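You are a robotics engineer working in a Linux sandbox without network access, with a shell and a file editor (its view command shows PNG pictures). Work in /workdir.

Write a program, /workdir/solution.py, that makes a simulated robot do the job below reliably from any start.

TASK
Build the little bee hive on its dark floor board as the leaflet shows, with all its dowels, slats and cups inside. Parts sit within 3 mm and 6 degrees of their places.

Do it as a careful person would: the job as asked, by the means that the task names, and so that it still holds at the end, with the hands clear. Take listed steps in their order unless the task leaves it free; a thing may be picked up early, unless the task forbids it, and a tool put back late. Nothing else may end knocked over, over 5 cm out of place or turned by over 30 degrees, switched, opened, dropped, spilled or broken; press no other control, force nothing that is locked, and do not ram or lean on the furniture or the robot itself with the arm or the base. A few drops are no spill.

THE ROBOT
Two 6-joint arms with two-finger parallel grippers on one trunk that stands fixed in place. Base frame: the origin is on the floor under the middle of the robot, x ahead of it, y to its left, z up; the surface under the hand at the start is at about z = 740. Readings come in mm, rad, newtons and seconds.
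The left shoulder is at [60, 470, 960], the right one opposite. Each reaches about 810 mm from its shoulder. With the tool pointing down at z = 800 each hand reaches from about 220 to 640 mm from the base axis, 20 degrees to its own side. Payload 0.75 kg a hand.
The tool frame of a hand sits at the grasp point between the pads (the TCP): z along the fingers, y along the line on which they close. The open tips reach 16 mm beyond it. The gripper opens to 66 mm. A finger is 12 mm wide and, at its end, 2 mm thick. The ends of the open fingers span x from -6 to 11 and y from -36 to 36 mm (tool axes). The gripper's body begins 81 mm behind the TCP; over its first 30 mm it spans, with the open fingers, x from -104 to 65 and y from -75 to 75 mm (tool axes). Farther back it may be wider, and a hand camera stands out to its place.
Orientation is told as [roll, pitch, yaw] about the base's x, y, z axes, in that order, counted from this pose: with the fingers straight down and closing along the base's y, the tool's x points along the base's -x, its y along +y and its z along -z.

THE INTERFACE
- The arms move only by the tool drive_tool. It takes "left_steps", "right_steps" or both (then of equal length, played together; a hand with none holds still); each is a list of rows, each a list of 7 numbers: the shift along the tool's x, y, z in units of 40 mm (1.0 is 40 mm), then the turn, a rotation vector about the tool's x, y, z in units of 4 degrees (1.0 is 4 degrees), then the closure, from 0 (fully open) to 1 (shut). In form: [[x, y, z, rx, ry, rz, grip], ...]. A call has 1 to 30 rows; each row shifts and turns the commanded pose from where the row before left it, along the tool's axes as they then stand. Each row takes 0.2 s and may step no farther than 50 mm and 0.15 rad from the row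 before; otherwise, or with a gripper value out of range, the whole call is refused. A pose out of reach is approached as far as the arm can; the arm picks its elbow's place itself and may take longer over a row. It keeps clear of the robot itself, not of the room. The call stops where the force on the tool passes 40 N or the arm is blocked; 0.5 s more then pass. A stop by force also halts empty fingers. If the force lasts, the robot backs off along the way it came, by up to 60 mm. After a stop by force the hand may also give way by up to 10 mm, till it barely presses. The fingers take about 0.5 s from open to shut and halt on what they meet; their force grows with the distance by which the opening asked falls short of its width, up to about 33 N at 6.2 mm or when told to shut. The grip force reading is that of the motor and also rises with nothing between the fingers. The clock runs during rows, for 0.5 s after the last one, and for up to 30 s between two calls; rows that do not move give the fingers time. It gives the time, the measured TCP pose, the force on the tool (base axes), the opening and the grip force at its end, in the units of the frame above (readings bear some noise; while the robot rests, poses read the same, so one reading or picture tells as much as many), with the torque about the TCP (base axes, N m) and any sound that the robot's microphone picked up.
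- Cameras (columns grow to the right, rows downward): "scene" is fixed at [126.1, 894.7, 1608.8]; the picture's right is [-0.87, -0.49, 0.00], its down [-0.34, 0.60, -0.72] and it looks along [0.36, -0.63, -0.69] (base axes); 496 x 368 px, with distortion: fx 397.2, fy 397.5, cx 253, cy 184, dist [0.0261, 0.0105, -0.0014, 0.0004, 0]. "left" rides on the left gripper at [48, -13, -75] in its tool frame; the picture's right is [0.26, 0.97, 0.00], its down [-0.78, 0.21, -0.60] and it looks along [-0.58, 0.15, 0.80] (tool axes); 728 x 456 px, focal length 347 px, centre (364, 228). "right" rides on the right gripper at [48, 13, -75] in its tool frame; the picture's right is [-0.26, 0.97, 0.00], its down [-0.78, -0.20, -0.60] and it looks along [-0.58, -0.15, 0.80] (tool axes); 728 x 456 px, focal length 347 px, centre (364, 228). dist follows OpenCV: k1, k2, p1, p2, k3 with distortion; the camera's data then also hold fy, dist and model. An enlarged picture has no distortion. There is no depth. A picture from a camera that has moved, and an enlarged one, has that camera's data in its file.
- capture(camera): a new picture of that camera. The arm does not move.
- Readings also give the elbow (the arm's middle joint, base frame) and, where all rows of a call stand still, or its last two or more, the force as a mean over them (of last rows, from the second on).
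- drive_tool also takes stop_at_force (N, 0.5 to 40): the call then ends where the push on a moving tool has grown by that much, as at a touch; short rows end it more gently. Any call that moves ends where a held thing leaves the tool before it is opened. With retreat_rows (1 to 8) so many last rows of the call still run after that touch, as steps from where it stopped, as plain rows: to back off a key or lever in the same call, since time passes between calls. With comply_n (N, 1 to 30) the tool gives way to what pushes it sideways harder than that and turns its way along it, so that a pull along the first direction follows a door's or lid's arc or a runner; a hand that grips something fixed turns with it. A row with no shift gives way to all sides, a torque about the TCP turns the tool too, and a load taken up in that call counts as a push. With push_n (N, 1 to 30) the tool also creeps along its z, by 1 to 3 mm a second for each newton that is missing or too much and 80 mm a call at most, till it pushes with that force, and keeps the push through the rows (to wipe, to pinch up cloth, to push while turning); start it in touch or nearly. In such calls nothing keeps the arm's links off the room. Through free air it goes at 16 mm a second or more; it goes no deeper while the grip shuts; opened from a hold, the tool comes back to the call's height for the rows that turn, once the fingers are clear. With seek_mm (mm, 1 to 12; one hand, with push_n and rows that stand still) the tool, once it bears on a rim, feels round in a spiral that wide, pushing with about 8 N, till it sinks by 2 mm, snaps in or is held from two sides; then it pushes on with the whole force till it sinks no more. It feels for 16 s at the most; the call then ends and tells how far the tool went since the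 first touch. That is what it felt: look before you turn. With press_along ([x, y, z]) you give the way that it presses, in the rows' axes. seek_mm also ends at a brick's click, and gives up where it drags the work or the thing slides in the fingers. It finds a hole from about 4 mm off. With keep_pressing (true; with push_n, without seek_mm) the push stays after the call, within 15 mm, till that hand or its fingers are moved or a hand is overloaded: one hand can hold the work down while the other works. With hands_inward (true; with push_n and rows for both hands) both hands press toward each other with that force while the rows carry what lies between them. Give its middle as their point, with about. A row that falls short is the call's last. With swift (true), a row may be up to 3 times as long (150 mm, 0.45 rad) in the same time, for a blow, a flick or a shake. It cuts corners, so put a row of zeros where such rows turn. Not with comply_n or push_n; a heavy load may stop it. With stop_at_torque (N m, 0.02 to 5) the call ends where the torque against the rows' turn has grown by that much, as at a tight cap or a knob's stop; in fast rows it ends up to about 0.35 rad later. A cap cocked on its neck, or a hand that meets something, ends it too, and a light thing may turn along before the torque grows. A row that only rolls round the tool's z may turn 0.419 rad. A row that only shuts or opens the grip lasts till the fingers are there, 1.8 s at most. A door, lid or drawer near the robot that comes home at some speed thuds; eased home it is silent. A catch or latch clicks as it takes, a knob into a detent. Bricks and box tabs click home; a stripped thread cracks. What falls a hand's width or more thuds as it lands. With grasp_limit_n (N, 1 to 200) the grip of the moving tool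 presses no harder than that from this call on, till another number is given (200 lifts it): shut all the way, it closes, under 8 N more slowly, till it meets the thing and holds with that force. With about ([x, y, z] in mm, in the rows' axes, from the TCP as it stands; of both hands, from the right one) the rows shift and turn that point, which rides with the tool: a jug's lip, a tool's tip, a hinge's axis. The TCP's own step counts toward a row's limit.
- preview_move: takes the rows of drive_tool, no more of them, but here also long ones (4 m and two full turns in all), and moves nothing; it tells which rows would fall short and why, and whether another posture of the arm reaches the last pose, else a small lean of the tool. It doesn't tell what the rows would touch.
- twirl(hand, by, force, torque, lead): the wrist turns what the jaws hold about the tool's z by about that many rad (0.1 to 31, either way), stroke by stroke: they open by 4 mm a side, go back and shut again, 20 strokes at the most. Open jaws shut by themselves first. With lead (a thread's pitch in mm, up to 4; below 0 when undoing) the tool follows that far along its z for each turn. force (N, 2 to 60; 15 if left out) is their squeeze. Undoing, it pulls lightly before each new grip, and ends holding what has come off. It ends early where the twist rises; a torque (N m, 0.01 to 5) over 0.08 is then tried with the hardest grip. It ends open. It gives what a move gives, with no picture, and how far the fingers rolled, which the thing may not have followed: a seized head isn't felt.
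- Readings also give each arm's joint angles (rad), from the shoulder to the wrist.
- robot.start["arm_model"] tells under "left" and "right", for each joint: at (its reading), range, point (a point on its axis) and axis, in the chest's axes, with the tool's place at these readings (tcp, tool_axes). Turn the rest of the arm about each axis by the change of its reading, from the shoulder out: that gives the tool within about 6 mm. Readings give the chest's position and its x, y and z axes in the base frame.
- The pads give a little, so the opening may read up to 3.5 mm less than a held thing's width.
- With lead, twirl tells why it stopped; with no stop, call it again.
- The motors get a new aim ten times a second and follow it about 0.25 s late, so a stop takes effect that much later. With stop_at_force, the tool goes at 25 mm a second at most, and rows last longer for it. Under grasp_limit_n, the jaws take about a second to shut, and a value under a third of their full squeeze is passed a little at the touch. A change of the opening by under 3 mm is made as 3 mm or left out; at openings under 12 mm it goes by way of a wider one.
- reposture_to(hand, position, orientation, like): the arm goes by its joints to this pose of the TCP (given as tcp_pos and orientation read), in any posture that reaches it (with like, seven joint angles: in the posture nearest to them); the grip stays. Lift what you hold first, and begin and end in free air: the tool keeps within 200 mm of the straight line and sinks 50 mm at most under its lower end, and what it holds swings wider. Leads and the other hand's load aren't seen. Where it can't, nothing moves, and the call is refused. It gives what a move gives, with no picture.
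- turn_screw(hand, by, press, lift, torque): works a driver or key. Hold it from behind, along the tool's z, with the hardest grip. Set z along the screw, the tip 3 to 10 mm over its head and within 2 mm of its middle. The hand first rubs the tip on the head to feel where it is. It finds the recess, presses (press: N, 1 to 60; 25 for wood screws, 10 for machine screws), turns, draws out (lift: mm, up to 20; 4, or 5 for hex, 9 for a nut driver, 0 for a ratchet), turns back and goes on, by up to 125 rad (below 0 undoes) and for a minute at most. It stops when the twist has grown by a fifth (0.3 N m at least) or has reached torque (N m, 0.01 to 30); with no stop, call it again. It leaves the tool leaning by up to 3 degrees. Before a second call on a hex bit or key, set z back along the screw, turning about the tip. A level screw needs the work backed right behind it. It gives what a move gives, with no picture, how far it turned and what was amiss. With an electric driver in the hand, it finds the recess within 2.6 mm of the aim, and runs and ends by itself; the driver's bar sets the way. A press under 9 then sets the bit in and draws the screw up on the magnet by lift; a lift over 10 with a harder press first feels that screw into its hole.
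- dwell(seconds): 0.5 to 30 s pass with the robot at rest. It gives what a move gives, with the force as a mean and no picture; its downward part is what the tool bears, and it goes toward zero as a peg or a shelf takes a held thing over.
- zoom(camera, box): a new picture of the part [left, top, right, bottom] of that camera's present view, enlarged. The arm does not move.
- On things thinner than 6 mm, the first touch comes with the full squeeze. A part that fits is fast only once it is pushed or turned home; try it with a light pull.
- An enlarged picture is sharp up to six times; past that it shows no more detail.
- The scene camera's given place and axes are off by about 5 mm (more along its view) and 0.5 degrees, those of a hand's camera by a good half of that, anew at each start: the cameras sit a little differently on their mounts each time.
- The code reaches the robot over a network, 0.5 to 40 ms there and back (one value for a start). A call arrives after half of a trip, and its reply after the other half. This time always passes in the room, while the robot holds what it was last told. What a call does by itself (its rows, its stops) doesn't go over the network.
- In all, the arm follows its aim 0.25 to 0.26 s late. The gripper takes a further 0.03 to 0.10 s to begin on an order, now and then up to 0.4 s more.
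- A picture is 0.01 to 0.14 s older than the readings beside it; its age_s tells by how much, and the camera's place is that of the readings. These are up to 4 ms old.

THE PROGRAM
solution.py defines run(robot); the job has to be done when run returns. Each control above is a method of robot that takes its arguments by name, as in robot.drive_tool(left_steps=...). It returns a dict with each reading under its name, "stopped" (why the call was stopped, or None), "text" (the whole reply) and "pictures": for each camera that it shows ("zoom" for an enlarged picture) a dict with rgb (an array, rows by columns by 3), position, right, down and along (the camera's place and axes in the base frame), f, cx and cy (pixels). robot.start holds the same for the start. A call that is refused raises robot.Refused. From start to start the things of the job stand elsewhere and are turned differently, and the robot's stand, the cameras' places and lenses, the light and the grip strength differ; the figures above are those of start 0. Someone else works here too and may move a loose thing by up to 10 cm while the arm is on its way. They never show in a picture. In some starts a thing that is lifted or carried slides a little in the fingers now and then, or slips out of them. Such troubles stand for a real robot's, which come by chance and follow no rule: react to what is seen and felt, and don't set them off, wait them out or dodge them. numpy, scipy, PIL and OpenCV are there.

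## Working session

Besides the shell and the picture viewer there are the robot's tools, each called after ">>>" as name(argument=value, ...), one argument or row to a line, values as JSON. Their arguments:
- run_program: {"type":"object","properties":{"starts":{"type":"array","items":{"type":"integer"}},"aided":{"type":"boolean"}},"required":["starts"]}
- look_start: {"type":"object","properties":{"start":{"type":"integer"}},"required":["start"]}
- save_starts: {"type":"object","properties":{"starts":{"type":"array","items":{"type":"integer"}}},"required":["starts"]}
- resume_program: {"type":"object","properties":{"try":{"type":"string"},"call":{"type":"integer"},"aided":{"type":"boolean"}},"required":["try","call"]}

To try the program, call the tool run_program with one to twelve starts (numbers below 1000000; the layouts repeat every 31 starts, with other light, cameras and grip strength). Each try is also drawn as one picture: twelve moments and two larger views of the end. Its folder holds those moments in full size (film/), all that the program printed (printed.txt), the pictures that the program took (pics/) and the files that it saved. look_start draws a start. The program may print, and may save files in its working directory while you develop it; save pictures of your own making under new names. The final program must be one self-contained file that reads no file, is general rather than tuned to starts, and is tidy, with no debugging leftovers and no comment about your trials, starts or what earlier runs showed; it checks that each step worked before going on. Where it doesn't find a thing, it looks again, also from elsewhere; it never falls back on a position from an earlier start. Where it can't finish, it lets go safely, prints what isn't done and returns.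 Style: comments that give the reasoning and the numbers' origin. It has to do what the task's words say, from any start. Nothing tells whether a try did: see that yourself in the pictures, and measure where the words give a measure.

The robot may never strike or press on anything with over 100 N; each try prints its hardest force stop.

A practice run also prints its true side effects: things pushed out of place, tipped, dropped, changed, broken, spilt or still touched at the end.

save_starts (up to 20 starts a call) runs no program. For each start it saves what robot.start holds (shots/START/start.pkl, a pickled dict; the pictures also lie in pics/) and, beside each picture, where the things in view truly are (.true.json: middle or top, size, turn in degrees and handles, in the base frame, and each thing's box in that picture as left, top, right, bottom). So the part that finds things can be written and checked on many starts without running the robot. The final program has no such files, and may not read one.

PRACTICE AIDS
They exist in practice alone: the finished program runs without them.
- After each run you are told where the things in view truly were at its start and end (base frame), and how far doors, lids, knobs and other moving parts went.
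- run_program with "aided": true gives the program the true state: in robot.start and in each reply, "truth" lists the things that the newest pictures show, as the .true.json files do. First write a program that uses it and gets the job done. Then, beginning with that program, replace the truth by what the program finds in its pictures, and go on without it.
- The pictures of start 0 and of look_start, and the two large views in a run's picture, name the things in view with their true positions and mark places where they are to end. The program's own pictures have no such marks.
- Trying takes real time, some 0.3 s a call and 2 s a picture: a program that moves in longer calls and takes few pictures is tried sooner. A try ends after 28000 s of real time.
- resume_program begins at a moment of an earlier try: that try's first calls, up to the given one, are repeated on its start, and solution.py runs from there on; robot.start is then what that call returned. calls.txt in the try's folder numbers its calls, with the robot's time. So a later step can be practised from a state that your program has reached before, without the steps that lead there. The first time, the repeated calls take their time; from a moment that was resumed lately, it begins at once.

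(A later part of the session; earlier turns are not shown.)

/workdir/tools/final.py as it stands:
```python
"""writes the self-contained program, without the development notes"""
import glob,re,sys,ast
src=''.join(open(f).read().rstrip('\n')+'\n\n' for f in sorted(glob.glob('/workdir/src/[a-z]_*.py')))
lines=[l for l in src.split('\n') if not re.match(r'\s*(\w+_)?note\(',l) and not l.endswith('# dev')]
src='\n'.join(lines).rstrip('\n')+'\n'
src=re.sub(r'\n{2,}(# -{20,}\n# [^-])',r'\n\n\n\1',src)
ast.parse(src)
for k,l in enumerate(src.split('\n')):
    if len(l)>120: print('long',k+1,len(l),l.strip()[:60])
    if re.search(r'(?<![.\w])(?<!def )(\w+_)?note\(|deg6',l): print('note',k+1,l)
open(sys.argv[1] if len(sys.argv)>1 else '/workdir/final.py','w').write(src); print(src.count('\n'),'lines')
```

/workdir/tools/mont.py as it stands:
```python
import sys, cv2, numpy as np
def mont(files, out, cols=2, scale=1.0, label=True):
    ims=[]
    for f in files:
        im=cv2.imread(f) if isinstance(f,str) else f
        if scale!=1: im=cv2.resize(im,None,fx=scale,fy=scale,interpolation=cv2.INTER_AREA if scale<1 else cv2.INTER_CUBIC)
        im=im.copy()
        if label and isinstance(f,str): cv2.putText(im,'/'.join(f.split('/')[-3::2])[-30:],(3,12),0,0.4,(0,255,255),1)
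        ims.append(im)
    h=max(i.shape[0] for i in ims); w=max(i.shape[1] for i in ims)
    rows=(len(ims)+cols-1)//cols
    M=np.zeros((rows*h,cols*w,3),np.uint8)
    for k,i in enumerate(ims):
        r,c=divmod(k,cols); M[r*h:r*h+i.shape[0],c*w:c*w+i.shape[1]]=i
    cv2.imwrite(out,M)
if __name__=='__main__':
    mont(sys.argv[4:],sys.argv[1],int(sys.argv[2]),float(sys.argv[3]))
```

>>> run_program(
  starts=[310,311,312,313,314,315,316,317,318,319,320,321],
)

```text
start 310: the program ran to its end; ended at 1332 s after 834 calls; force stops 0; side effects: none; picture: runs/042_start310/film.png
truly, at the start (base frame, mm): nest box middle [560.0, 358.0, 770.0], turned -83.0 degrees; brood box middle [562.0, 583.0, 765.0], turned 46.0 degrees; honey box middle [553.0, -85.0, 762.0], turned -94.0 degrees; hive lid middle [664.0, -291.0, 759.0], turned 109.0 degrees; hive dowel middle [295.0, 409.0, 755.0], turned 66.0 degrees; hive dowel middle [354.0, 120.0, 755.0], turned -124.0 degrees; hive dowel middle [282.0, 331.0, 755.0], turned 144.0 degrees; hive dowel middle [328.0, 192.0, 755.0], turned 146.0 degrees; hive dowel middle [673.0, 140.0, 755.0], turned 144.0 degrees; hive dowel middle [423.0, 298.0, 755.0], turned -6.0 degrees; entrance plate middle [350.0, 462.0, 765.0], turned 173.0 degrees; bamboo slat middle [368.0, -52.0, 756.0], turned -93.0 degrees; bamboo slat middle [366.0, -93.0, 756.0], turned -93.0 degrees; bamboo slat middle [364.0, -134.0, 756.0], turned -93.0 degrees; feeder cup middle [438.0, -220.0, 753.0], turned -124.0 degrees; feeder cup middle [343.0, -224.0, 753.0], turned 143.0 degrees
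truly, at the end (base frame, mm): nest box middle [494.0, 120.0, 800.0], turned -90.0 degrees; brood box middle [499.0, 121.0, 855.0], turned -90.0 degrees; honey box middle [498.0, 120.0, 902.0], turned -90.0 degrees; hive lid middle [499.0, 120.0, 939.0], turned -90.0 degrees; entrance plate middle [407.0, 120.0, 799.0], turned -90.0 degrees; vent bung middle [499.0, 120.0, 941.0], turned -155.0 degrees
The hive is built.

start 311: the program ran to its end; ended at 1429 s after 885 calls; force stops 0; side effects: none; picture: runs/042_start311/film.png
truly, at the start (base frame, mm): nest box middle [526.0, 340.0, 770.0], turned -5.0 degrees; brood box middle [467.0, 590.0, 765.0], turned 87.0 degrees; honey box middle [600.0, -99.0, 762.0], turned -87.0 degrees; hive lid middle [648.0, -305.0, 759.0], turned -77.0 degrees; hive dowel middle [361.0, 205.0, 755.0], turned -99.0 degrees; hive dowel middle [294.0, 185.0, 755.0], turned -33.0 degrees; hive dowel middle [344.0, 501.0, 755.0], turned -19.0 degrees; hive dowel middle [345.0, 441.0, 755.0], turned 40.0 degrees; hive dowel middle [290.0, 97.0, 755.0], turned 30.0 degrees; entrance plate middle [281.0, 359.0, 765.0], turned 62.0 degrees; bamboo slat middle [386.0, -58.0, 756.0], turned -97.0 degrees; bamboo slat middle [381.0, -99.0, 756.0], turned -97.0 degrees; bamboo slat middle [376.0, -140.0, 756.0], turned -97.0 degrees; feeder cup middle [439.0, -285.0, 753.0], turned 139.0 degrees; feeder cup middle [272.0, -158.0, 753.0], turned -18.0 degrees; vent bung middle [289.0, 416.0, 754.0], turned -46.0 degrees
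truly, at the end (base frame, mm): nest box middle [493.0, 121.0, 800.0], turned -91.0 degrees; brood box middle [499.0, 121.0, 855.0], turned -90.0 degrees; honey box middle [498.0, 120.0, 902.0], turned -91.0 degrees; hive lid middle [498.0, 120.0, 939.0], turned 89.0 degrees; entrance plate middle [407.0, 123.0, 799.0], turned -91.0 degrees; vent bung middle [499.0, 119.0, 941.0], turned 134.0 degrees
The hive is built.

start 312: the program ran to its end; ended at 1887 s after 1187 calls; force stops 1, the hardest at 40 N; side effects: none; picture: runs/042_start312/film.png
truly, at the start (base frame, mm): nest box middle [562.0, 387.0, 770.0], turned -5.0 degrees; brood box middle [520.0, 643.0, 765.0], turned 94.0 degrees; honey box middle [582.0, -92.0, 762.0], turned -102.0 degrees; hive lid middle [625.0, -333.0, 759.0], turned -80.0 degrees; hive dowel middle [367.0, 570.0, 755.0], turned -20.0 degrees; hive dowel middle [300.0, 358.0, 755.0], turned 68.0 degrees; hive dowel middle [311.0, 469.0, 755.0], turned 119.0 degrees; hive dowel middle [365.0, 38.0, 755.0], turned 133.0 degrees; hive dowel middle [310.0, 135.0, 755.0], turned 134.0 degrees; hive dowel middle [379.0, 495.0, 755.0], turned 150.0 degrees; entrance plate middle [286.0, 255.0, 765.0], turned -141.0 degrees; bamboo slat middle [347.0, -70.0, 756.0], turned -71.0 degrees; bamboo slat middle [361.0, -109.0, 756.0], turned -71.0 degrees; bamboo slat middle [375.0, -148.0, 756.0], turned -71.0 degrees; feeder cup middle [335.0, -260.0, 753.0], turned -74.0 degrees; feeder cup middle [395.0, -256.0, 753.0], turned 86.0 degrees
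truly, at the end (base frame, mm): nest box middle [494.0, 119.0, 800.0], turned -90.0 degrees; brood box middle [500.0, 118.0, 855.0], turned -90.0 degrees; honey box middle [499.0, 120.0, 902.0], turned -90.0 degrees; hive lid middle [499.0, 120.0, 939.0], turned -90.0 degrees; entrance plate middle [408.0, 120.0, 799.0], turned -90.0 degrees; vent bung middle [500.0, 119.0, 941.0], turned 135.0 degrees
The hive is built.

start 313: the program ran to its end; ended at 1205 s after 761 calls; force stops 0; side effects: none; picture: runs/042_start313/film.png
truly, at the start (base frame, mm): nest box middle [611.0, 231.0, 770.0], turned -5.0 degrees; brood box middle [569.0, 453.0, 765.0], turned 158.0 degrees; honey box middle [582.0, -188.0, 762.0], turned -94.0 degrees; hive lid middle [626.0, -420.0, 759.0], turned -67.0 degrees; hive dowel middle [327.0, 343.0, 755.0], turned -167.0 degrees; hive dowel middle [357.0, 340.0, 755.0], turned 132.0 degrees; hive dowel middle [413.0, 98.0, 755.0], turned 21.0 degrees; hive dowel middle [425.0, 424.0, 755.0], turned 41.0 degrees; hive dowel middle [336.0, 262.0, 755.0], turned 129.0 degrees; hive dowel middle [311.0, -75.0, 755.0], turned 179.0 degrees; entrance plate middle [409.0, 353.0, 765.0], turned 0.0 degrees; bamboo slat middle [408.0, -148.0, 756.0], turned -105.0 degrees; bamboo slat middle [397.0, -188.0, 756.0], turned -105.0 degrees; bamboo slat middle [386.0, -228.0, 756.0], turned -105.0 degrees; feeder cup middle [461.0, -415.0, 753.0], turned 97.0 degrees; feeder cup middle [465.0, -319.0, 753.0], turned 55.0 degrees
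truly, at the end (base frame, mm): nest box middle [545.0, 19.0, 800.0], turned -91.0 degrees; brood box middle [549.0, 20.0, 855.0], turned -90.0 degrees; honey box middle [548.0, 20.0, 902.0], turned -90.0 degrees; hive lid middle [549.0, 21.0, 939.0], turned -90.0 degrees; entrance plate middle [458.0, 20.0, 799.0], turned -91.0 degrees; vent bung middle [549.0, 21.0, 941.0], turned 128.0 degrees
The hive is built.

start 314: the program ran to its end; ended at 913 s after 575 calls; force stops 0; side effects: none; picture: runs/042_start314/film.png
truly, at the start (base frame, mm): nest box middle [618.0, 181.0, 770.0], turned -85.0 degrees; brood box middle [561.0, 429.0, 765.0], turned 142.0 degrees; honey box middle [741.0, -234.0, 762.0], turned 6.0 degrees; hive lid middle [642.0, -491.0, 759.0], turned 154.0 degrees; hive dowel middle [356.0, 24.0, 755.0], turned 127.0 degrees; hive dowel middle [330.0, 270.0, 755.0], turned -101.0 degrees; hive dowel middle [361.0, 340.0, 755.0], turned -43.0 degrees; hive dowel middle [303.0, -25.0, 755.0], turned 118.0 degrees; hive dowel middle [504.0, 263.0, 755.0], turned 34.0 degrees; hive dowel middle [319.0, 441.0, 755.0], turned 2.0 degrees; entrance plate middle [370.0, -113.0, 765.0], turned 55.0 degrees; bamboo slat middle [419.0, -202.0, 756.0], turned -58.0 degrees; bamboo slat middle [441.0, -237.0, 756.0], turned -58.0 degrees; bamboo slat middle [463.0, -273.0, 756.0], turned -58.0 degrees; feeder cup middle [485.0, -353.0, 753.0], turned 126.0 degrees; feeder cup middle [306.0, -273.0, 753.0], turned -107.0 degrees
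truly, at the end (base frame, mm): nest box middle [545.0, -31.0, 800.0], turned -91.0 degrees; brood box middle [550.0, -30.0, 855.0], turned -90.0 degrees; honey box middle [819.0, -245.0, 762.0], turned 7.0 degrees; hive lid middle [642.0, -491.0, 759.0], turned 154.0 degrees; hive dowel middle [505.0, -100.0, 881.0], turned 42.0 degrees; hive dowel middle [504.0, 40.0, 881.0], turned -175.0 degrees; entrance plate middle [459.0, -31.0, 799.0], turned -91.0 degrees; bamboo slat middle [549.0, -67.0, 825.0], turned 89.0 degrees; feeder cup middle [485.0, -353.0, 753.0], turned 126.0 degrees; feeder cup middle [306.0, -273.0, 753.0], turned -107.0 degrees
Stopped, as no hand can bring the honey to its place.  Not done: honey on the brood, cup on the honey, cup on the honey, lid on the honey, bung on the lid, squaring up the stack.

start 315: the program ran to its end; ended at 1413 s after 852 calls; force stops 0; side effects: none; picture: runs/042_start315/film.png
truly, at the start (base frame, mm): nest box middle [544.0, 314.0, 770.0], turned -84.0 degrees; brood box middle [482.0, 540.0, 765.0], turned 97.0 degrees; honey box middle [582.0, -153.0, 762.0], turned -63.0 degrees; hive lid middle [575.0, -393.0, 759.0], turned 41.0 degrees; hive dowel middle [296.0, 250.0, 755.0], turned -111.0 degrees; hive dowel middle [357.0, 153.0, 755.0], turned -26.0 degrees; hive dowel middle [322.0, 92.0, 755.0], turned -106.0 degrees; hive dowel middle [466.0, 200.0, 755.0], turned -74.0 degrees; hive dowel middle [288.0, 188.0, 755.0], turned -121.0 degrees; hive dowel middle [302.0, 136.0, 755.0], turned -135.0 degrees; entrance plate middle [324.0, 415.0, 765.0], turned -90.0 degrees; bamboo slat middle [357.0, -94.0, 756.0], turned -65.0 degrees; bamboo slat middle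 [374.0, -131.0, 756.0], turned -65.0 degrees; bamboo slat middle [392.0, -169.0, 756.0], turned -65.0 degrees; feeder cup middle [423.0, -294.0, 753.0], turned -117.0 degrees; feeder cup middle [348.0, -259.0, 753.0], turned -90.0 degrees
truly, at the end (base frame, mm): nest box middle [493.0, 71.0, 800.0], turned -90.0 degrees; brood box middle [499.0, 72.0, 855.0], turned -90.0 degrees; honey box middle [498.0, 71.0, 902.0], turned -91.0 degrees; hive lid middle [498.0, 71.0, 939.0], turned 90.0 degrees; entrance plate middle [407.0, 72.0, 799.0], turned -90.0 degrees; vent bung middle [499.0, 71.0, 941.0], turned 51.0 degrees
The hive is built.

start 316: the program ran to its end; ended at 2173 s after 1346 calls; force stops 0; side effects: hive honey is still touched; picture: runs/042_start316/film.png
truly, at the start (base frame, mm): nest box middle [574.0, 438.0, 770.0], turned 100.0 degrees; brood box middle [567.0, 711.0, 765.0], turned -49.0 degrees; honey box middle [558.0, 7.0, 762.0], turned -95.0 degrees; hive lid middle [563.0, -225.0, 759.0], turned -59.0 degrees; hive dowel middle [438.0, 454.0, 755.0], turned -31.0 degrees; hive dowel middle [325.0, 301.0, 755.0], turned -85.0 degrees; hive dowel middle [394.0, 586.0, 755.0], turned 121.0 degrees; hive dowel middle [271.0, 384.0, 755.0], turned 116.0 degrees; hive dowel middle [353.0, 225.0, 755.0], turned -129.0 degrees; hive dowel middle [281.0, 159.0, 755.0], turned 144.0 degrees; entrance plate middle [552.0, 566.0, 765.0], turned 160.0 degrees; bamboo slat middle [365.0, 39.0, 756.0], turned -114.0 degrees; bamboo slat middle [348.0, 1.0, 756.0], turned -114.0 degrees; bamboo slat middle [331.0, -37.0, 756.0], turned -114.0 degrees; feeder cup middle [344.0, 147.0, 753.0], turned -50.0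 degrees; feeder cup middle [397.0, -243.0, 753.0], turned -93.0 degrees
truly, at the end (base frame, mm): nest box middle [494.0, 220.0, 800.0], turned -91.0 degrees; brood box middle [522.0, 239.0, 859.0], turned -72.0 degrees; honey box middle [536.0, 449.0, 783.0], turned -160.0 degrees; hive lid middle [563.0, -225.0, 759.0], turned -59.0 degrees; hive dowel middle [420.0, 484.0, 745.0], turned -164.0 degrees; hive dowel middle [500.0, 161.0, 890.0], turned 60.0 degrees; entrance plate middle [408.0, 222.0, 799.0], turned -91.0 degrees; bamboo slat middle [500.0, 255.0, 825.0], turned -91.0 degrees; bamboo slat middle [498.0, 219.0, 825.0], turned -91.0 degrees; bamboo slat middle [498.0, 184.0, 825.0], turned -91.0 degrees; feeder cup middle [344.0, 147.0, 753.0], turned -50.0 degrees; feeder cup middle [397.0, -243.0, 753.0], turned -93.0 degrees; vent bung middle [307.0, 252.0, 754.0], turned 28.0 degrees; leaflet middle [822.0, 455.0, 873.0], turned -94.0 degrees; dowel block middle [365.0, 425.0, 749.0], turned -90.0 degrees; hive floor middle [492.0, 220.0, 755.0], turned -91.0 degrees
Stopped, as the honey isn't in the hand as it was taken.  Not done: honey on the brood, cup on the honey, cup on the honey, lid on the honey, bung on the lid, squaring up the stack.
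Not done: clearing the hands away, as the honey isn't in the hand as it was taken.

start 317: the program ran to its end; ended at 1208 s after 753 calls; force stops 0; side effects: none; picture: runs/042_start317/film.png
truly, at the start (base frame, mm): nest box middle [635.0, 286.0, 770.0], turned 168.0 degrees; brood box middle [519.0, 529.0, 765.0], turned -149.0 degrees; honey box middle [593.0, -166.0, 762.0], turned -6.0 degrees; hive lid middle [567.0, -438.0, 759.0], turned 68.0 degrees; hive dowel middle [351.0, 323.0, 755.0], turned 85.0 degrees; hive dowel middle [345.0, 385.0, 755.0], turned -141.0 degrees; hive dowel middle [322.0, 526.0, 755.0], turned -135.0 degrees; hive dowel middle [408.0, 152.0, 755.0], turned 142.0 degrees; hive dowel middle [391.0, 53.0, 755.0], turned -105.0 degrees; hive dowel middle [503.0, 244.0, 755.0], turned 158.0 degrees; entrance plate middle [338.0, 68.0, 765.0], turned 53.0 degrees; bamboo slat middle [405.0, -79.0, 756.0], turned -90.0 degrees; bamboo slat middle [405.0, -120.0, 756.0], turned -90.0 degrees; bamboo slat middle [405.0, -162.0, 756.0], turned -90.0 degrees; feeder cup middle [420.0, -324.0, 753.0], turned 59.0 degrees; feeder cup middle [421.0, -261.0, 753.0], turned 94.0 degrees
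truly, at the end (base frame, mm): nest box middle [543.0, 69.0, 800.0], turned -90.0 degrees; brood box middle [548.0, 69.0, 855.0], turned -90.0 degrees; honey box middle [548.0, 70.0, 902.0], turned -90.0 degrees; hive lid middle [549.0, 70.0, 939.0], turned 90.0 degrees; entrance plate middle [457.0, 70.0, 799.0], turned -90.0 degrees; vent bung middle [549.0, 69.0, 941.0], turned 9.0 degrees
The hive is built.

start 318: the program ran to its end; ended at 1397 s after 831 calls; force stops 0; side effects: none; picture: runs/042_start318/film.png
truly, at the start (base frame, mm): nest box middle [570.0, 463.0, 770.0], turned 132.0 degrees; brood box middle [527.0, 741.0, 765.0], turned -100.0 degrees; honey box middle [577.0, -2.0, 762.0], turned 69.0 degrees; hive lid middle [637.0, -242.0, 759.0], turned -37.0 degrees; hive dowel middle [283.0, 612.0, 755.0], turned -109.0 degrees; hive dowel middle [619.0, 610.0, 755.0], turned 80.0 degrees; hive dowel middle [302.0, 564.0, 755.0], turned 9.0 degrees; entrance plate middle [341.0, 245.0, 765.0], turned 97.0 degrees; bamboo slat middle [362.0, 42.0, 756.0], turned -87.0 degrees; bamboo slat middle [364.0, 1.0, 756.0], turned -87.0 degrees; bamboo slat middle [366.0, -41.0, 756.0], turned -87.0 degrees; feeder cup middle [287.0, -102.0, 753.0], turned -150.0 degrees; feeder cup middle [444.0, -182.0, 753.0], turned 43.0 degrees; vent bung middle [358.0, 629.0, 754.0], turned 163.0 degrees; slat rest middle [364.0, 1.0, 746.0], turned -87.0 degrees; dowel block middle [365.0, 425.0, 749.0], turned -90.0 degrees
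truly, at the end (base frame, mm): nest box middle [494.0, 221.0, 800.0], turned -90.0 degrees; brood box middle [498.0, 220.0, 855.0], turned -90.0 degrees; honey box middle [499.0, 220.0, 902.0], turned -90.0 degrees; hive lid middle [500.0, 221.0, 939.0], turned 89.0 degrees; entrance plate middle [407.0, 221.0, 799.0], turned -90.0 degrees; vent bung middle [500.0, 220.0, 941.0], turned -82.0 degrees; dowel block middle [365.0, 425.0, 749.0], turned -90.0 degrees
The hive is built.

start 319: the program ran to its end; ended at 1426 s after 889 calls; force stops 0; side effects: none; picture: runs/042_start319/film.png
truly, at the start (base frame, mm): nest box middle [601.0, 338.0, 770.0], turned -83.0 degrees; brood box middle [531.0, 589.0, 765.0], turned 35.0 degrees; honey box middle [596.0, -128.0, 762.0], turned -88.0 degrees; hive lid middle [584.0, -365.0, 759.0], turned 30.0 degrees; hive dowel middle [453.0, 438.0, 755.0], turned 34.0 degrees; hive dowel middle [276.0, 384.0, 755.0], turned -75.0 degrees; hive dowel middle [288.0, 52.0, 755.0], turned -98.0 degrees; entrance plate middle [283.0, 106.0, 765.0], turned 127.0 degrees; bamboo slat middle [326.0, -34.0, 756.0], turned -90.0 degrees; bamboo slat middle [326.0, -75.0, 756.0], turned -90.0 degrees; bamboo slat middle [327.0, -117.0, 756.0], turned -90.0 degrees; feeder cup middle [310.0, -176.0, 753.0], turned 71.0 degrees; feeder cup middle [345.0, -274.0, 753.0], turned -81.0 degrees; vent bung middle [354.0, 135.0, 754.0], turned -130.0 degrees; dowel block middle [365.0, 325.0, 749.0], turned -90.0 degrees; hive floor middle [493.0, 120.0, 755.0], turned -90.0 degrees
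truly, at the end (base frame, mm): nest box middle [495.0, 119.0, 800.0], turned -89.0 degrees; brood box middle [499.0, 120.0, 855.0], turned -90.0 degrees; honey box middle [500.0, 121.0, 902.0], turned -90.0 degrees; hive lid middle [500.0, 120.0, 939.0], turned 90.0 degrees; entrance plate middle [408.0, 119.0, 799.0], turned -89.0 degrees; vent bung middle [499.0, 120.0, 941.0], turned 101.0 degrees
The hive is built.

start 320: the program ran to its end; ended at 1856 s after 1120 calls; force stops 0; side effects: none; picture: runs/042_start320/film.png
truly, at the start (base frame, mm): nest box middle [686.0, 355.0, 770.0], turned 87.0 degrees; brood box middle [603.0, 601.0, 765.0], turned -170.0 degrees; honey box middle [701.0, -116.0, 762.0], turned 3.0 degrees; hive lid middle [627.0, -368.0, 759.0], turned -124.0 degrees; hive dowel middle [393.0, 477.0, 755.0], turned 79.0 degrees; hive dowel middle [447.0, 525.0, 755.0], turned 70.0 degrees; hive dowel middle [547.0, 255.0, 755.0], turned 14.0 degrees; hive dowel middle [383.0, 391.0, 755.0], turned 72.0 degrees; hive dowel middle [556.0, 315.0, 755.0], turned 163.0 degrees; hive dowel middle [422.0, 112.0, 755.0], turned -137.0 degrees; entrance plate middle [532.0, 437.0, 765.0], turned -117.0 degrees; bamboo slat middle [504.0, -41.0, 756.0], turned -74.0 degrees; bamboo slat middle [515.0, -80.0, 756.0], turned -74.0 degrees; bamboo slat middle [527.0, -120.0, 756.0], turned -74.0 degrees; feeder cup middle [478.0, -239.0, 753.0], turned 98.0 degrees; feeder cup middle [404.0, -191.0, 753.0], turned -161.0 degrees
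truly, at the end (base frame, mm): nest box middle [592.0, 121.0, 800.0], turned -91.0 degrees; brood box middle [597.0, 120.0, 855.0], turned -91.0 degrees; honey box middle [598.0, 121.0, 902.0], turned -91.0 degrees; hive lid middle [598.0, 121.0, 939.0], turned -91.0 degrees; entrance plate middle [506.0, 123.0, 799.0], turned -91.0 degrees; vent bung middle [599.0, 121.0, 941.0], turned 32.0 degrees
The hive is built.

start 321: the program ran to its end; ended at 1109 s after 698 calls; force stops 0; side effects: none; picture: runs/042_start321/film.png
truly, at the start (base frame, mm): nest box middle [579.0, 261.0, 770.0], turned -173.0 degrees; brood box middle [555.0, 483.0, 765.0], turned 169.0 degrees; honey box middle [578.0, -190.0, 762.0], turned 99.0 degrees; hive lid middle [618.0, -478.0, 759.0], turned 124.0 degrees; hive dowel middle [396.0, 396.0, 755.0], turned -25.0 degrees; hive dowel middle [391.0, 342.0, 755.0], turned 172.0 degrees; hive dowel middle [274.0, 406.0, 755.0], turned 80.0 degrees; hive dowel middle [428.0, 372.0, 755.0], turned -14.0 degrees; hive dowel middle [437.0, 212.0, 755.0], turned -141.0 degrees; hive dowel middle [324.0, 75.0, 755.0], turned -142.0 degrees; entrance plate middle [393.0, 444.0, 765.0], turned 1.0 degrees; bamboo slat middle [367.0, -148.0, 756.0], turned -84.0 degrees; bamboo slat middle [372.0, -189.0, 756.0], turned -84.0 degrees; bamboo slat middle [376.0, -230.0, 756.0], turned -84.0 degrees; feeder cup middle [300.0, 23.0, 753.0], turned -96.0 degrees; feeder cup middle [481.0, -316.0, 753.0], turned -120.0 degrees
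truly, at the end (base frame, mm): nest box middle [494.0, 19.0, 800.0], turned -90.0 degrees; brood box middle [499.0, 20.0, 855.0], turned -90.0 degrees; honey box middle [498.0, 20.0, 902.0], turned -90.0 degrees; hive lid middle [499.0, 21.0, 939.0], turned -90.0 degrees; entrance plate middle [408.0, 19.0, 799.0], turned -90.0 degrees; vent bung middle [500.0, 20.0, 941.0], turned 44.0 degrees
The hive is built.
```

View /workdir/runs/042_start316/film.png

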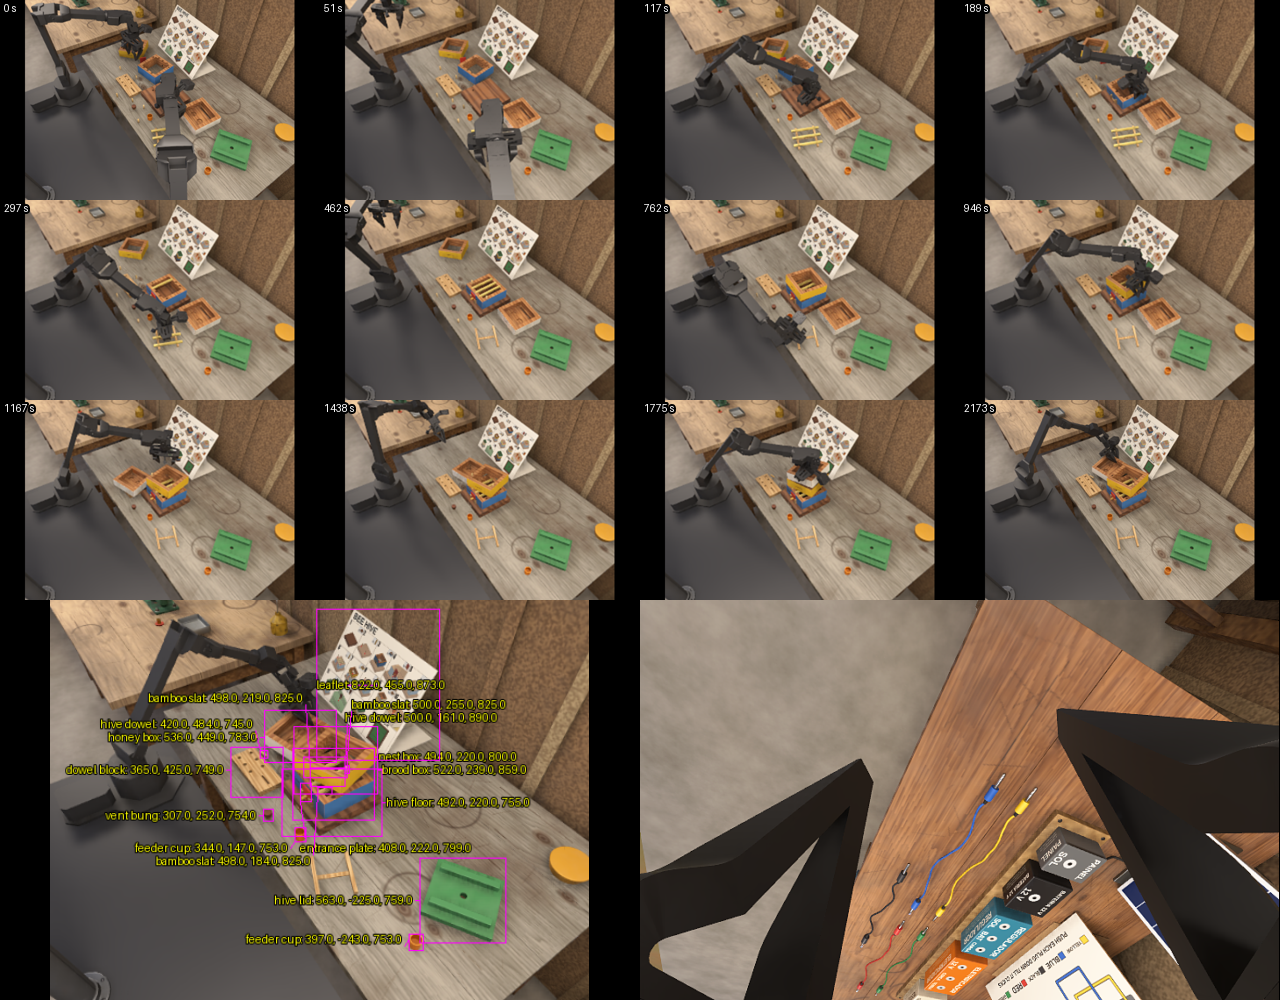

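```bash
cd /workdir; mkdir -p old/src042 && cp src/*.py old/src042/ && cp final.py old/final042.py; ls runs/042_start316 runs/042_start316/film; ls runs/042_start316/pics | wc -l; ls runs/042_start316/pics | head -6; head -5 runs/042_start316/calls.txt; grep -av "drive_tool$\|capture$" runs/042_start31[26]/calls.txt | head; cat runs/042_start316/pics/$(ls runs/042_start316/pics | grep json | tail -1); cat tools/pics.py; cat tools/replay.py | head -40
```

```text
runs/042_start316:
calls.txt
film
film.png
pics
printed.txt
solution.py

runs/042_start316/film:
00_0s.png
01_51s.png
02_117s.png
03_189s.png
04_297s.png
05_462s.png
06_762s.png
07_946s.png
08_1167s.png
09_1438s.png
10_1775s.png
11_2173s.png
674
000_left.json
000_left.png
000_right.json
000_right.png
000_scene.json
000_scene.png
1 2.0 s drive_tool
2 2.7 s drive_tool
3 3.0 s capture
4 4.3 s drive_tool
5 4.7 s capture
{"position": [576.2, 520.1, 864.4], "right": [0.8792, 0.4756, -0.0268], "down": [0.3508, -0.6085, 0.7117], "along": [0.3222, -0.6352, -0.702], "f": 346.6, "cx": 364.0, "cy": 228.0, "age_s": 0.039}import sys,glob; sys.path.insert(0,'/workdir/tools')
from mont import *
run=sys.argv[1]; cols=int(sys.argv[2]); scale=float(sys.argv[3]); fs=[]
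for a in sys.argv[4:]:
    r,a=a.split(':') if ':' in a else (run,a)
    lo,hi=(a.split('-')+[a])[:2]
    fs+=[f for f in sorted(glob.glob('/workdir/runs/%s/see/*.jpg'%r)) if int(lo)<=int(f[-8:-4])<=int(hi)]
mont(fs,'/workdir/view/a.png',cols,scale,False); print([f[-8:-4] for f in fs])
from dev import *
def load(s,run='012'):
    st,log=pickle.load(open(f'/workdir/runs/{run}_start{s}/survey.pkl','rb'))
    class R: start=st; Refused=RuntimeError
    R=R(); B=Belief(); arms={h:Arm(R,B,h) for h in SIDE}
    return B,arms,feed(B,arms,R,log,8)
def feed(B,arms,R,log,mounts=0):
    views=[]; n=0
    for name,k,r in log:
        if name=='drive_tool':
            a=arms[[x for x in k if x.endswith('_steps')][0][:-6]]; a.note(r)
        elif k['camera']!='scene':
            a=arms[k['camera']]; R.capture=R.zoom=lambda **kw:r; n+=1
            if n<=mounts:
                a.tips.shape=finger_edges(a.gap); f=Fit(a.picture(masked=False),[a.tips])
                if f.quality()[0]>.6: f.accept()
                else: print('mount fit poor',f.quality())
            else:
                v=a.picture(k.get("box")); views.append(v)
    return views
FLOOR={0:(500,120),1:(500,120),4:(550,-30),6:(500,220),10:(600,120),15:(550,-30)}
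def seeded(s):
    B,arms,views=load(s); parts=[]
    tr=truth(s)+[('floor',upright(*FLOOR[s],740)),('tray',upright(FLOOR[s][0]-135,FLOOR[s][1]+205,740))]+([('bung',upright(414,529,740) if s==0 else upright(289,416,740))] if s<2 else [])
    for k,T in tr: parts.append(Part(B,k,None,T,spread([8,8,0],[0,0,.5]) if k in('floor','tray') else spread([.5,.5,0],[0,0,.5])))
    big=[p for p in parts if p.kind in('nest','brood','honey','lid')]
    for rnd in range(2):
        for v in views:
            v.arm.suppose(v.q); f=Fit(v,big if rnd==0 else big+[p for p in parts if p.kind in('floor','tray')],parts,8000); q=f.quality()
            if q[0]>.65 and q[1]>80: f.accept()
            v.qual=q
    return B,arms,views,parts
```

```bash
cd /workdir && cat tools/mont.py; cat > tools/fpics.py <<'E'
"""the program's own pictures of a try, between two robot times: fpics.py RUN t0 t1 cols scale"""
import sys,glob,cv2,numpy as np
run=sys.argv[1]; t0,t1=map(float,sys.argv[2:4]); cols=int(sys.argv[4]); scale=float(sys.argv[5]); every=int(sys.argv[6]) if len(sys.argv)>6 else 1
caps=[(int(w[0]),float(w[1])) for l in open('/workdir/runs/%s/calls.txt'%run) for w in [l.split()] if w[3]=='capture']
fs=[f for f in sorted(glob.glob('/workdir/runs/%s/pics/*.png'%run),key=lambda f:int(f.split('/')[-1].split('_')[0])) if not f.split('/')[-1].startswith('000')]
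print(len(caps),len(fs),fs[:3]); ims=[]
for (c,t),f in [x for x in zip(caps,fs) if t0<=x[0][1]<=t1][::every]:
    im=cv2.resize(cv2.imread(f),None,fx=scale,fy=scale,interpolation=cv2.INTER_AREA); cv2.putText(im,'%d %.0fs %s'%(c,t,f.split('_')[-1][0]),(3,14),0,.5,(0,255,255),1,cv2.LINE_AA); ims.append(im)
ims+=[ims[0]*0]*(-len(ims)%cols)
cv2.imwrite('/workdir/view/a.png',np.vstack([np.hstack(ims[k:k+cols]) for k in range(0,len(ims),cols)]))
E
python3 tools/fpics.py 042_start316 740 960 6 0.36
```

```text
import sys, cv2, numpy as np
def mont(files, out, cols=2, scale=1.0, label=True):
    ims=[]
    for f in files:
        im=cv2.imread(f) if isinstance(f,str) else f
        if scale!=1: im=cv2.resize(im,None,fx=scale,fy=scale,interpolation=cv2.INTER_AREA if scale<1 else cv2.INTER_CUBIC)
        im=im.copy()
        if label and isinstance(f,str): cv2.putText(im,'/'.join(f.split('/')[-3::2])[-30:],(3,12),0,0.4,(0,255,255),1)
        ims.append(im)
    h=max(i.shape[0] for i in ims); w=max(i.shape[1] for i in ims)
    rows=(len(ims)+cols-1)//cols
    M=np.zeros((rows*h,cols*w,3),np.uint8)
    for k,i in enumerate(ims):
        r,c=divmod(k,cols); M[r*h:r*h+i.shape[0],c*w:c*w+i.shape[1]]=i
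    cv2.imwrite(out,M)
if __name__=='__main__':
    mont(sys.argv[4:],sys.argv[1],int(sys.argv[2]),float(sys.argv[3]))
334 334 ['/workdir/runs/042_start316/pics/003_left.png', '/workdir/runs/042_start316/pics/005_left.png', '/workdir/runs/042_start316/pics/008_left.png']
```

View /workdir/view/a.png

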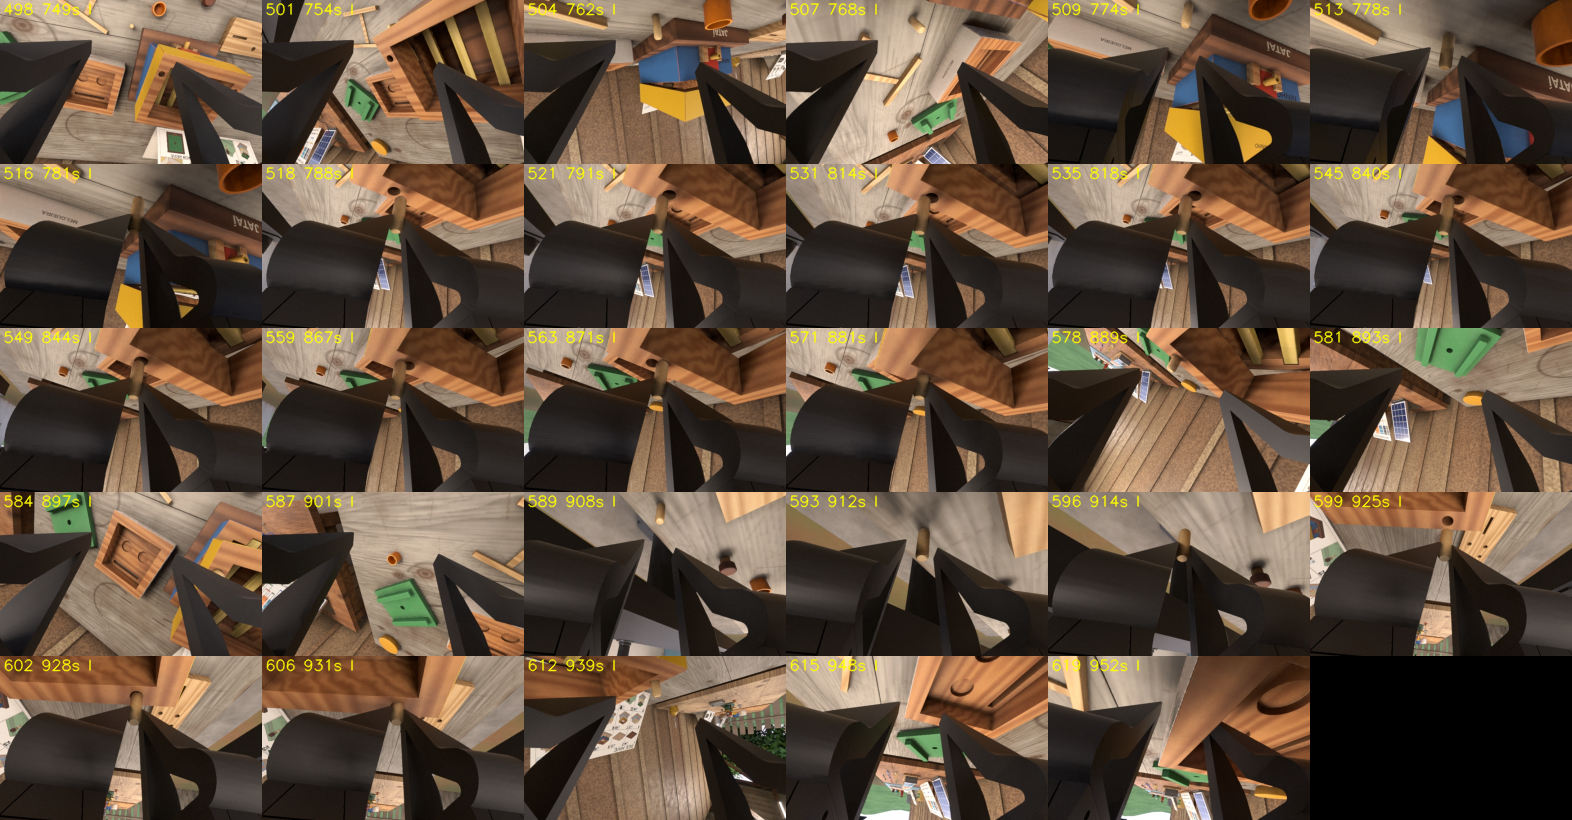

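```bash
cd /workdir && python3 tools/fpics.py 042_start316 560 750 6 0.36
```

```text
334 334 ['/workdir/runs/042_start316/pics/003_left.png', '/workdir/runs/042_start316/pics/005_left.png', '/workdir/runs/042_start316/pics/008_left.png']
```

View /workdir/view/a.png

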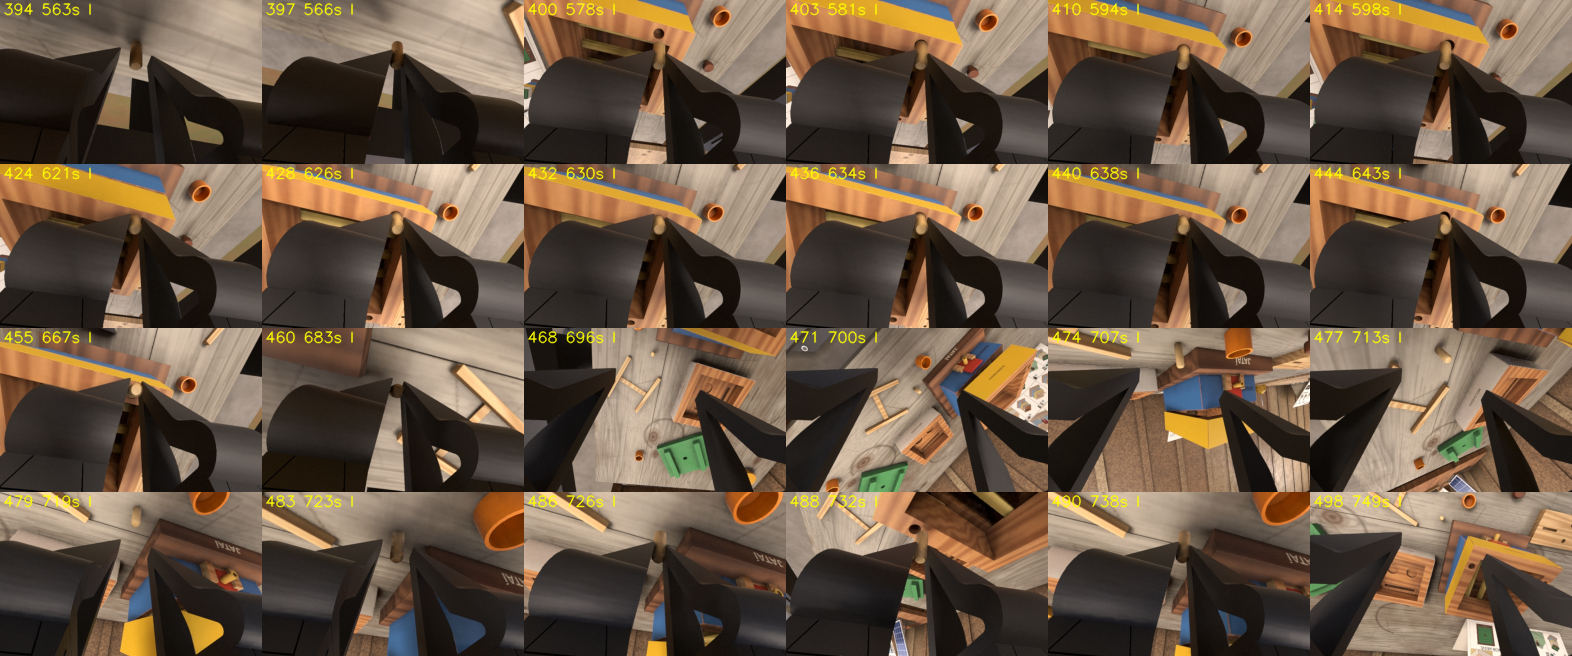

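```bash
cd /workdir && python3 tools/fpics.py 042_start316 575 627 3 0.7 && cp view/a.png view/b.png && python3 tools/fpics.py 042_start316 495 560 4 0.52; awk '$1>=398 && $1<=430' runs/042_start316/calls.txt | tr '\n' ';'
```

```text
334 334 ['/workdir/runs/042_start316/pics/003_left.png', '/workdir/runs/042_start316/pics/005_left.png', '/workdir/runs/042_start316/pics/008_left.png']
334 334 ['/workdir/runs/042_start316/pics/003_left.png', '/workdir/runs/042_start316/pics/005_left.png', '/workdir/runs/042_start316/pics/008_left.png']
398 572.4 s drive_tool;399 577.7 s drive_tool;400 578.0 s capture;401 578.9 s drive_tool;402 580.4 s drive_tool;403 580.7 s capture;404 582.6 s drive_tool;405 583.5 s drive_tool;406 584.2 s drive_tool;407 587.2 s drive_tool;408 592.1 s drive_tool;409 593.9 s drive_tool;410 594.1 s capture;411 595.9 s drive_tool;412 596.6 s drive_tool;413 598.1 s drive_tool;414 598.4 s capture;415 600.0 s drive_tool;416 601.6 s drive_tool;417 603.1 s drive_tool;418 604.0 s drive_tool;419 604.7 s drive_tool;420 607.9 s drive_tool;421 612.8 s drive_tool;422 619.3 s drive_tool;423 621.1 s drive_tool;424 621.4 s capture;425 623.1 s drive_tool;426 624.5 s drive_tool;427 626.0 s drive_tool;428 626.3 s capture;429 627.3 s drive_tool;430 628.1 s drive_tool;
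```

View /workdir/view/b.png

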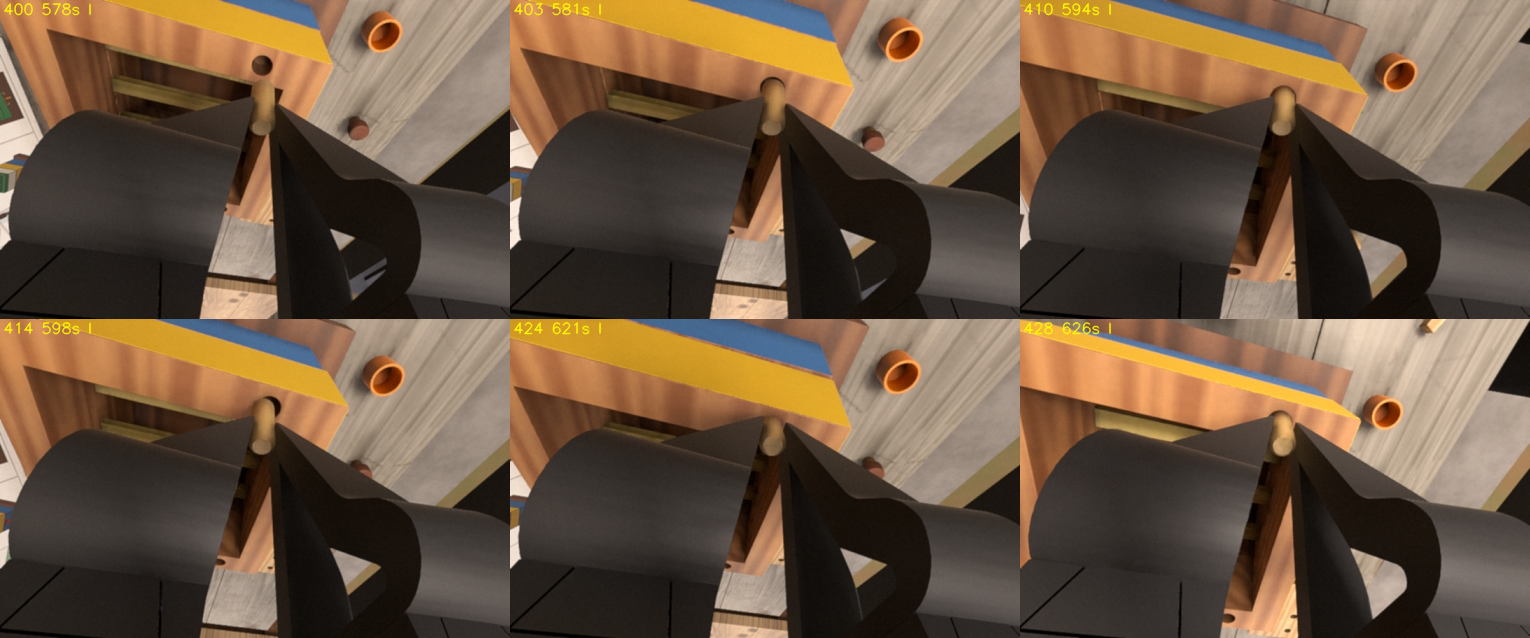

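View /workdir/view/a.png

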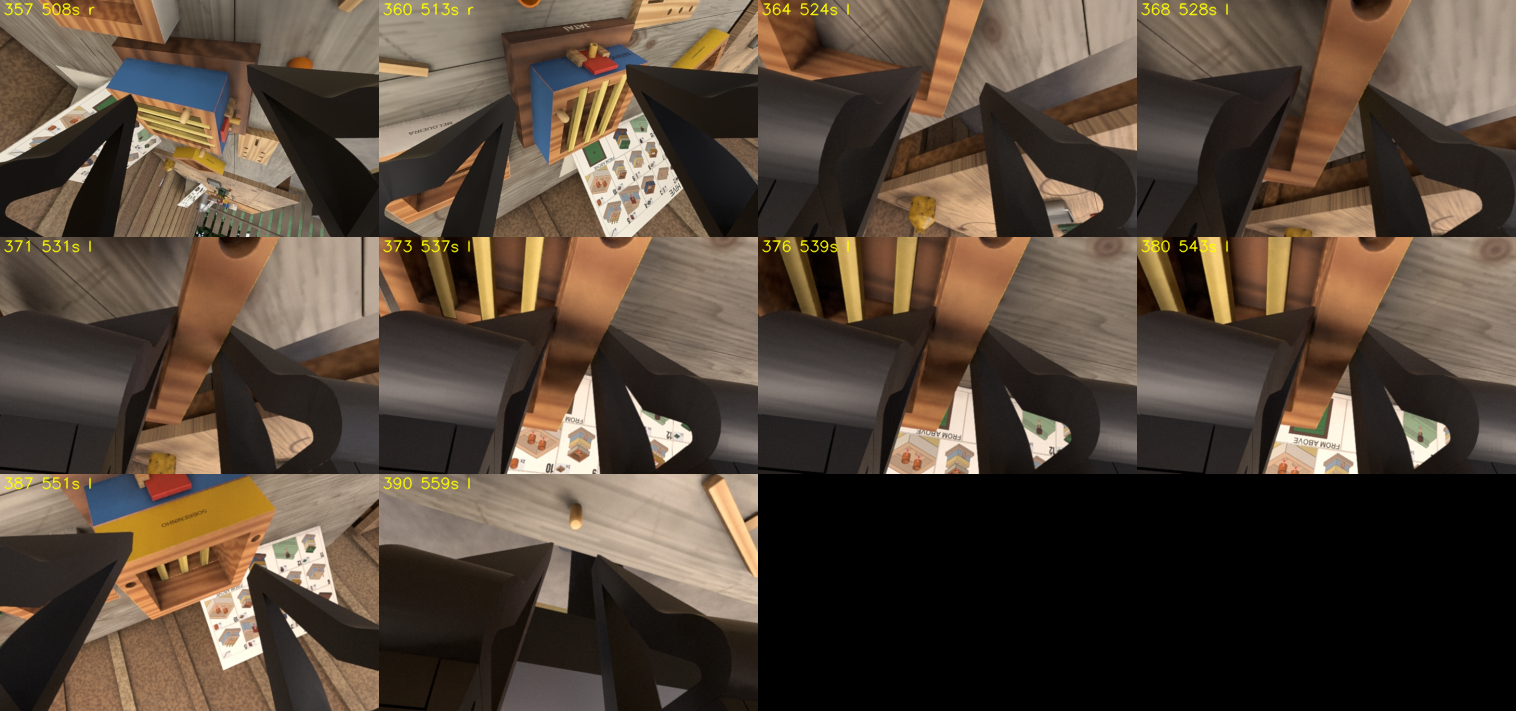

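```bash
cd /workdir && python3 tools/fpics.py 042_start312 90 1900 10 0.215 3 && cp view/a.png view/b.png && python3 tools/fpics.py 042_start320 90 1900 10 0.215 3
```

```text
281 281 ['/workdir/runs/042_start312/pics/003_left.png', '/workdir/runs/042_start312/pics/005_left.png', '/workdir/runs/042_start312/pics/008_left.png']
278 278 ['/workdir/runs/042_start320/pics/003_left.png', '/workdir/runs/042_start320/pics/005_left.png', '/workdir/runs/042_start320/pics/008_left.png']
```

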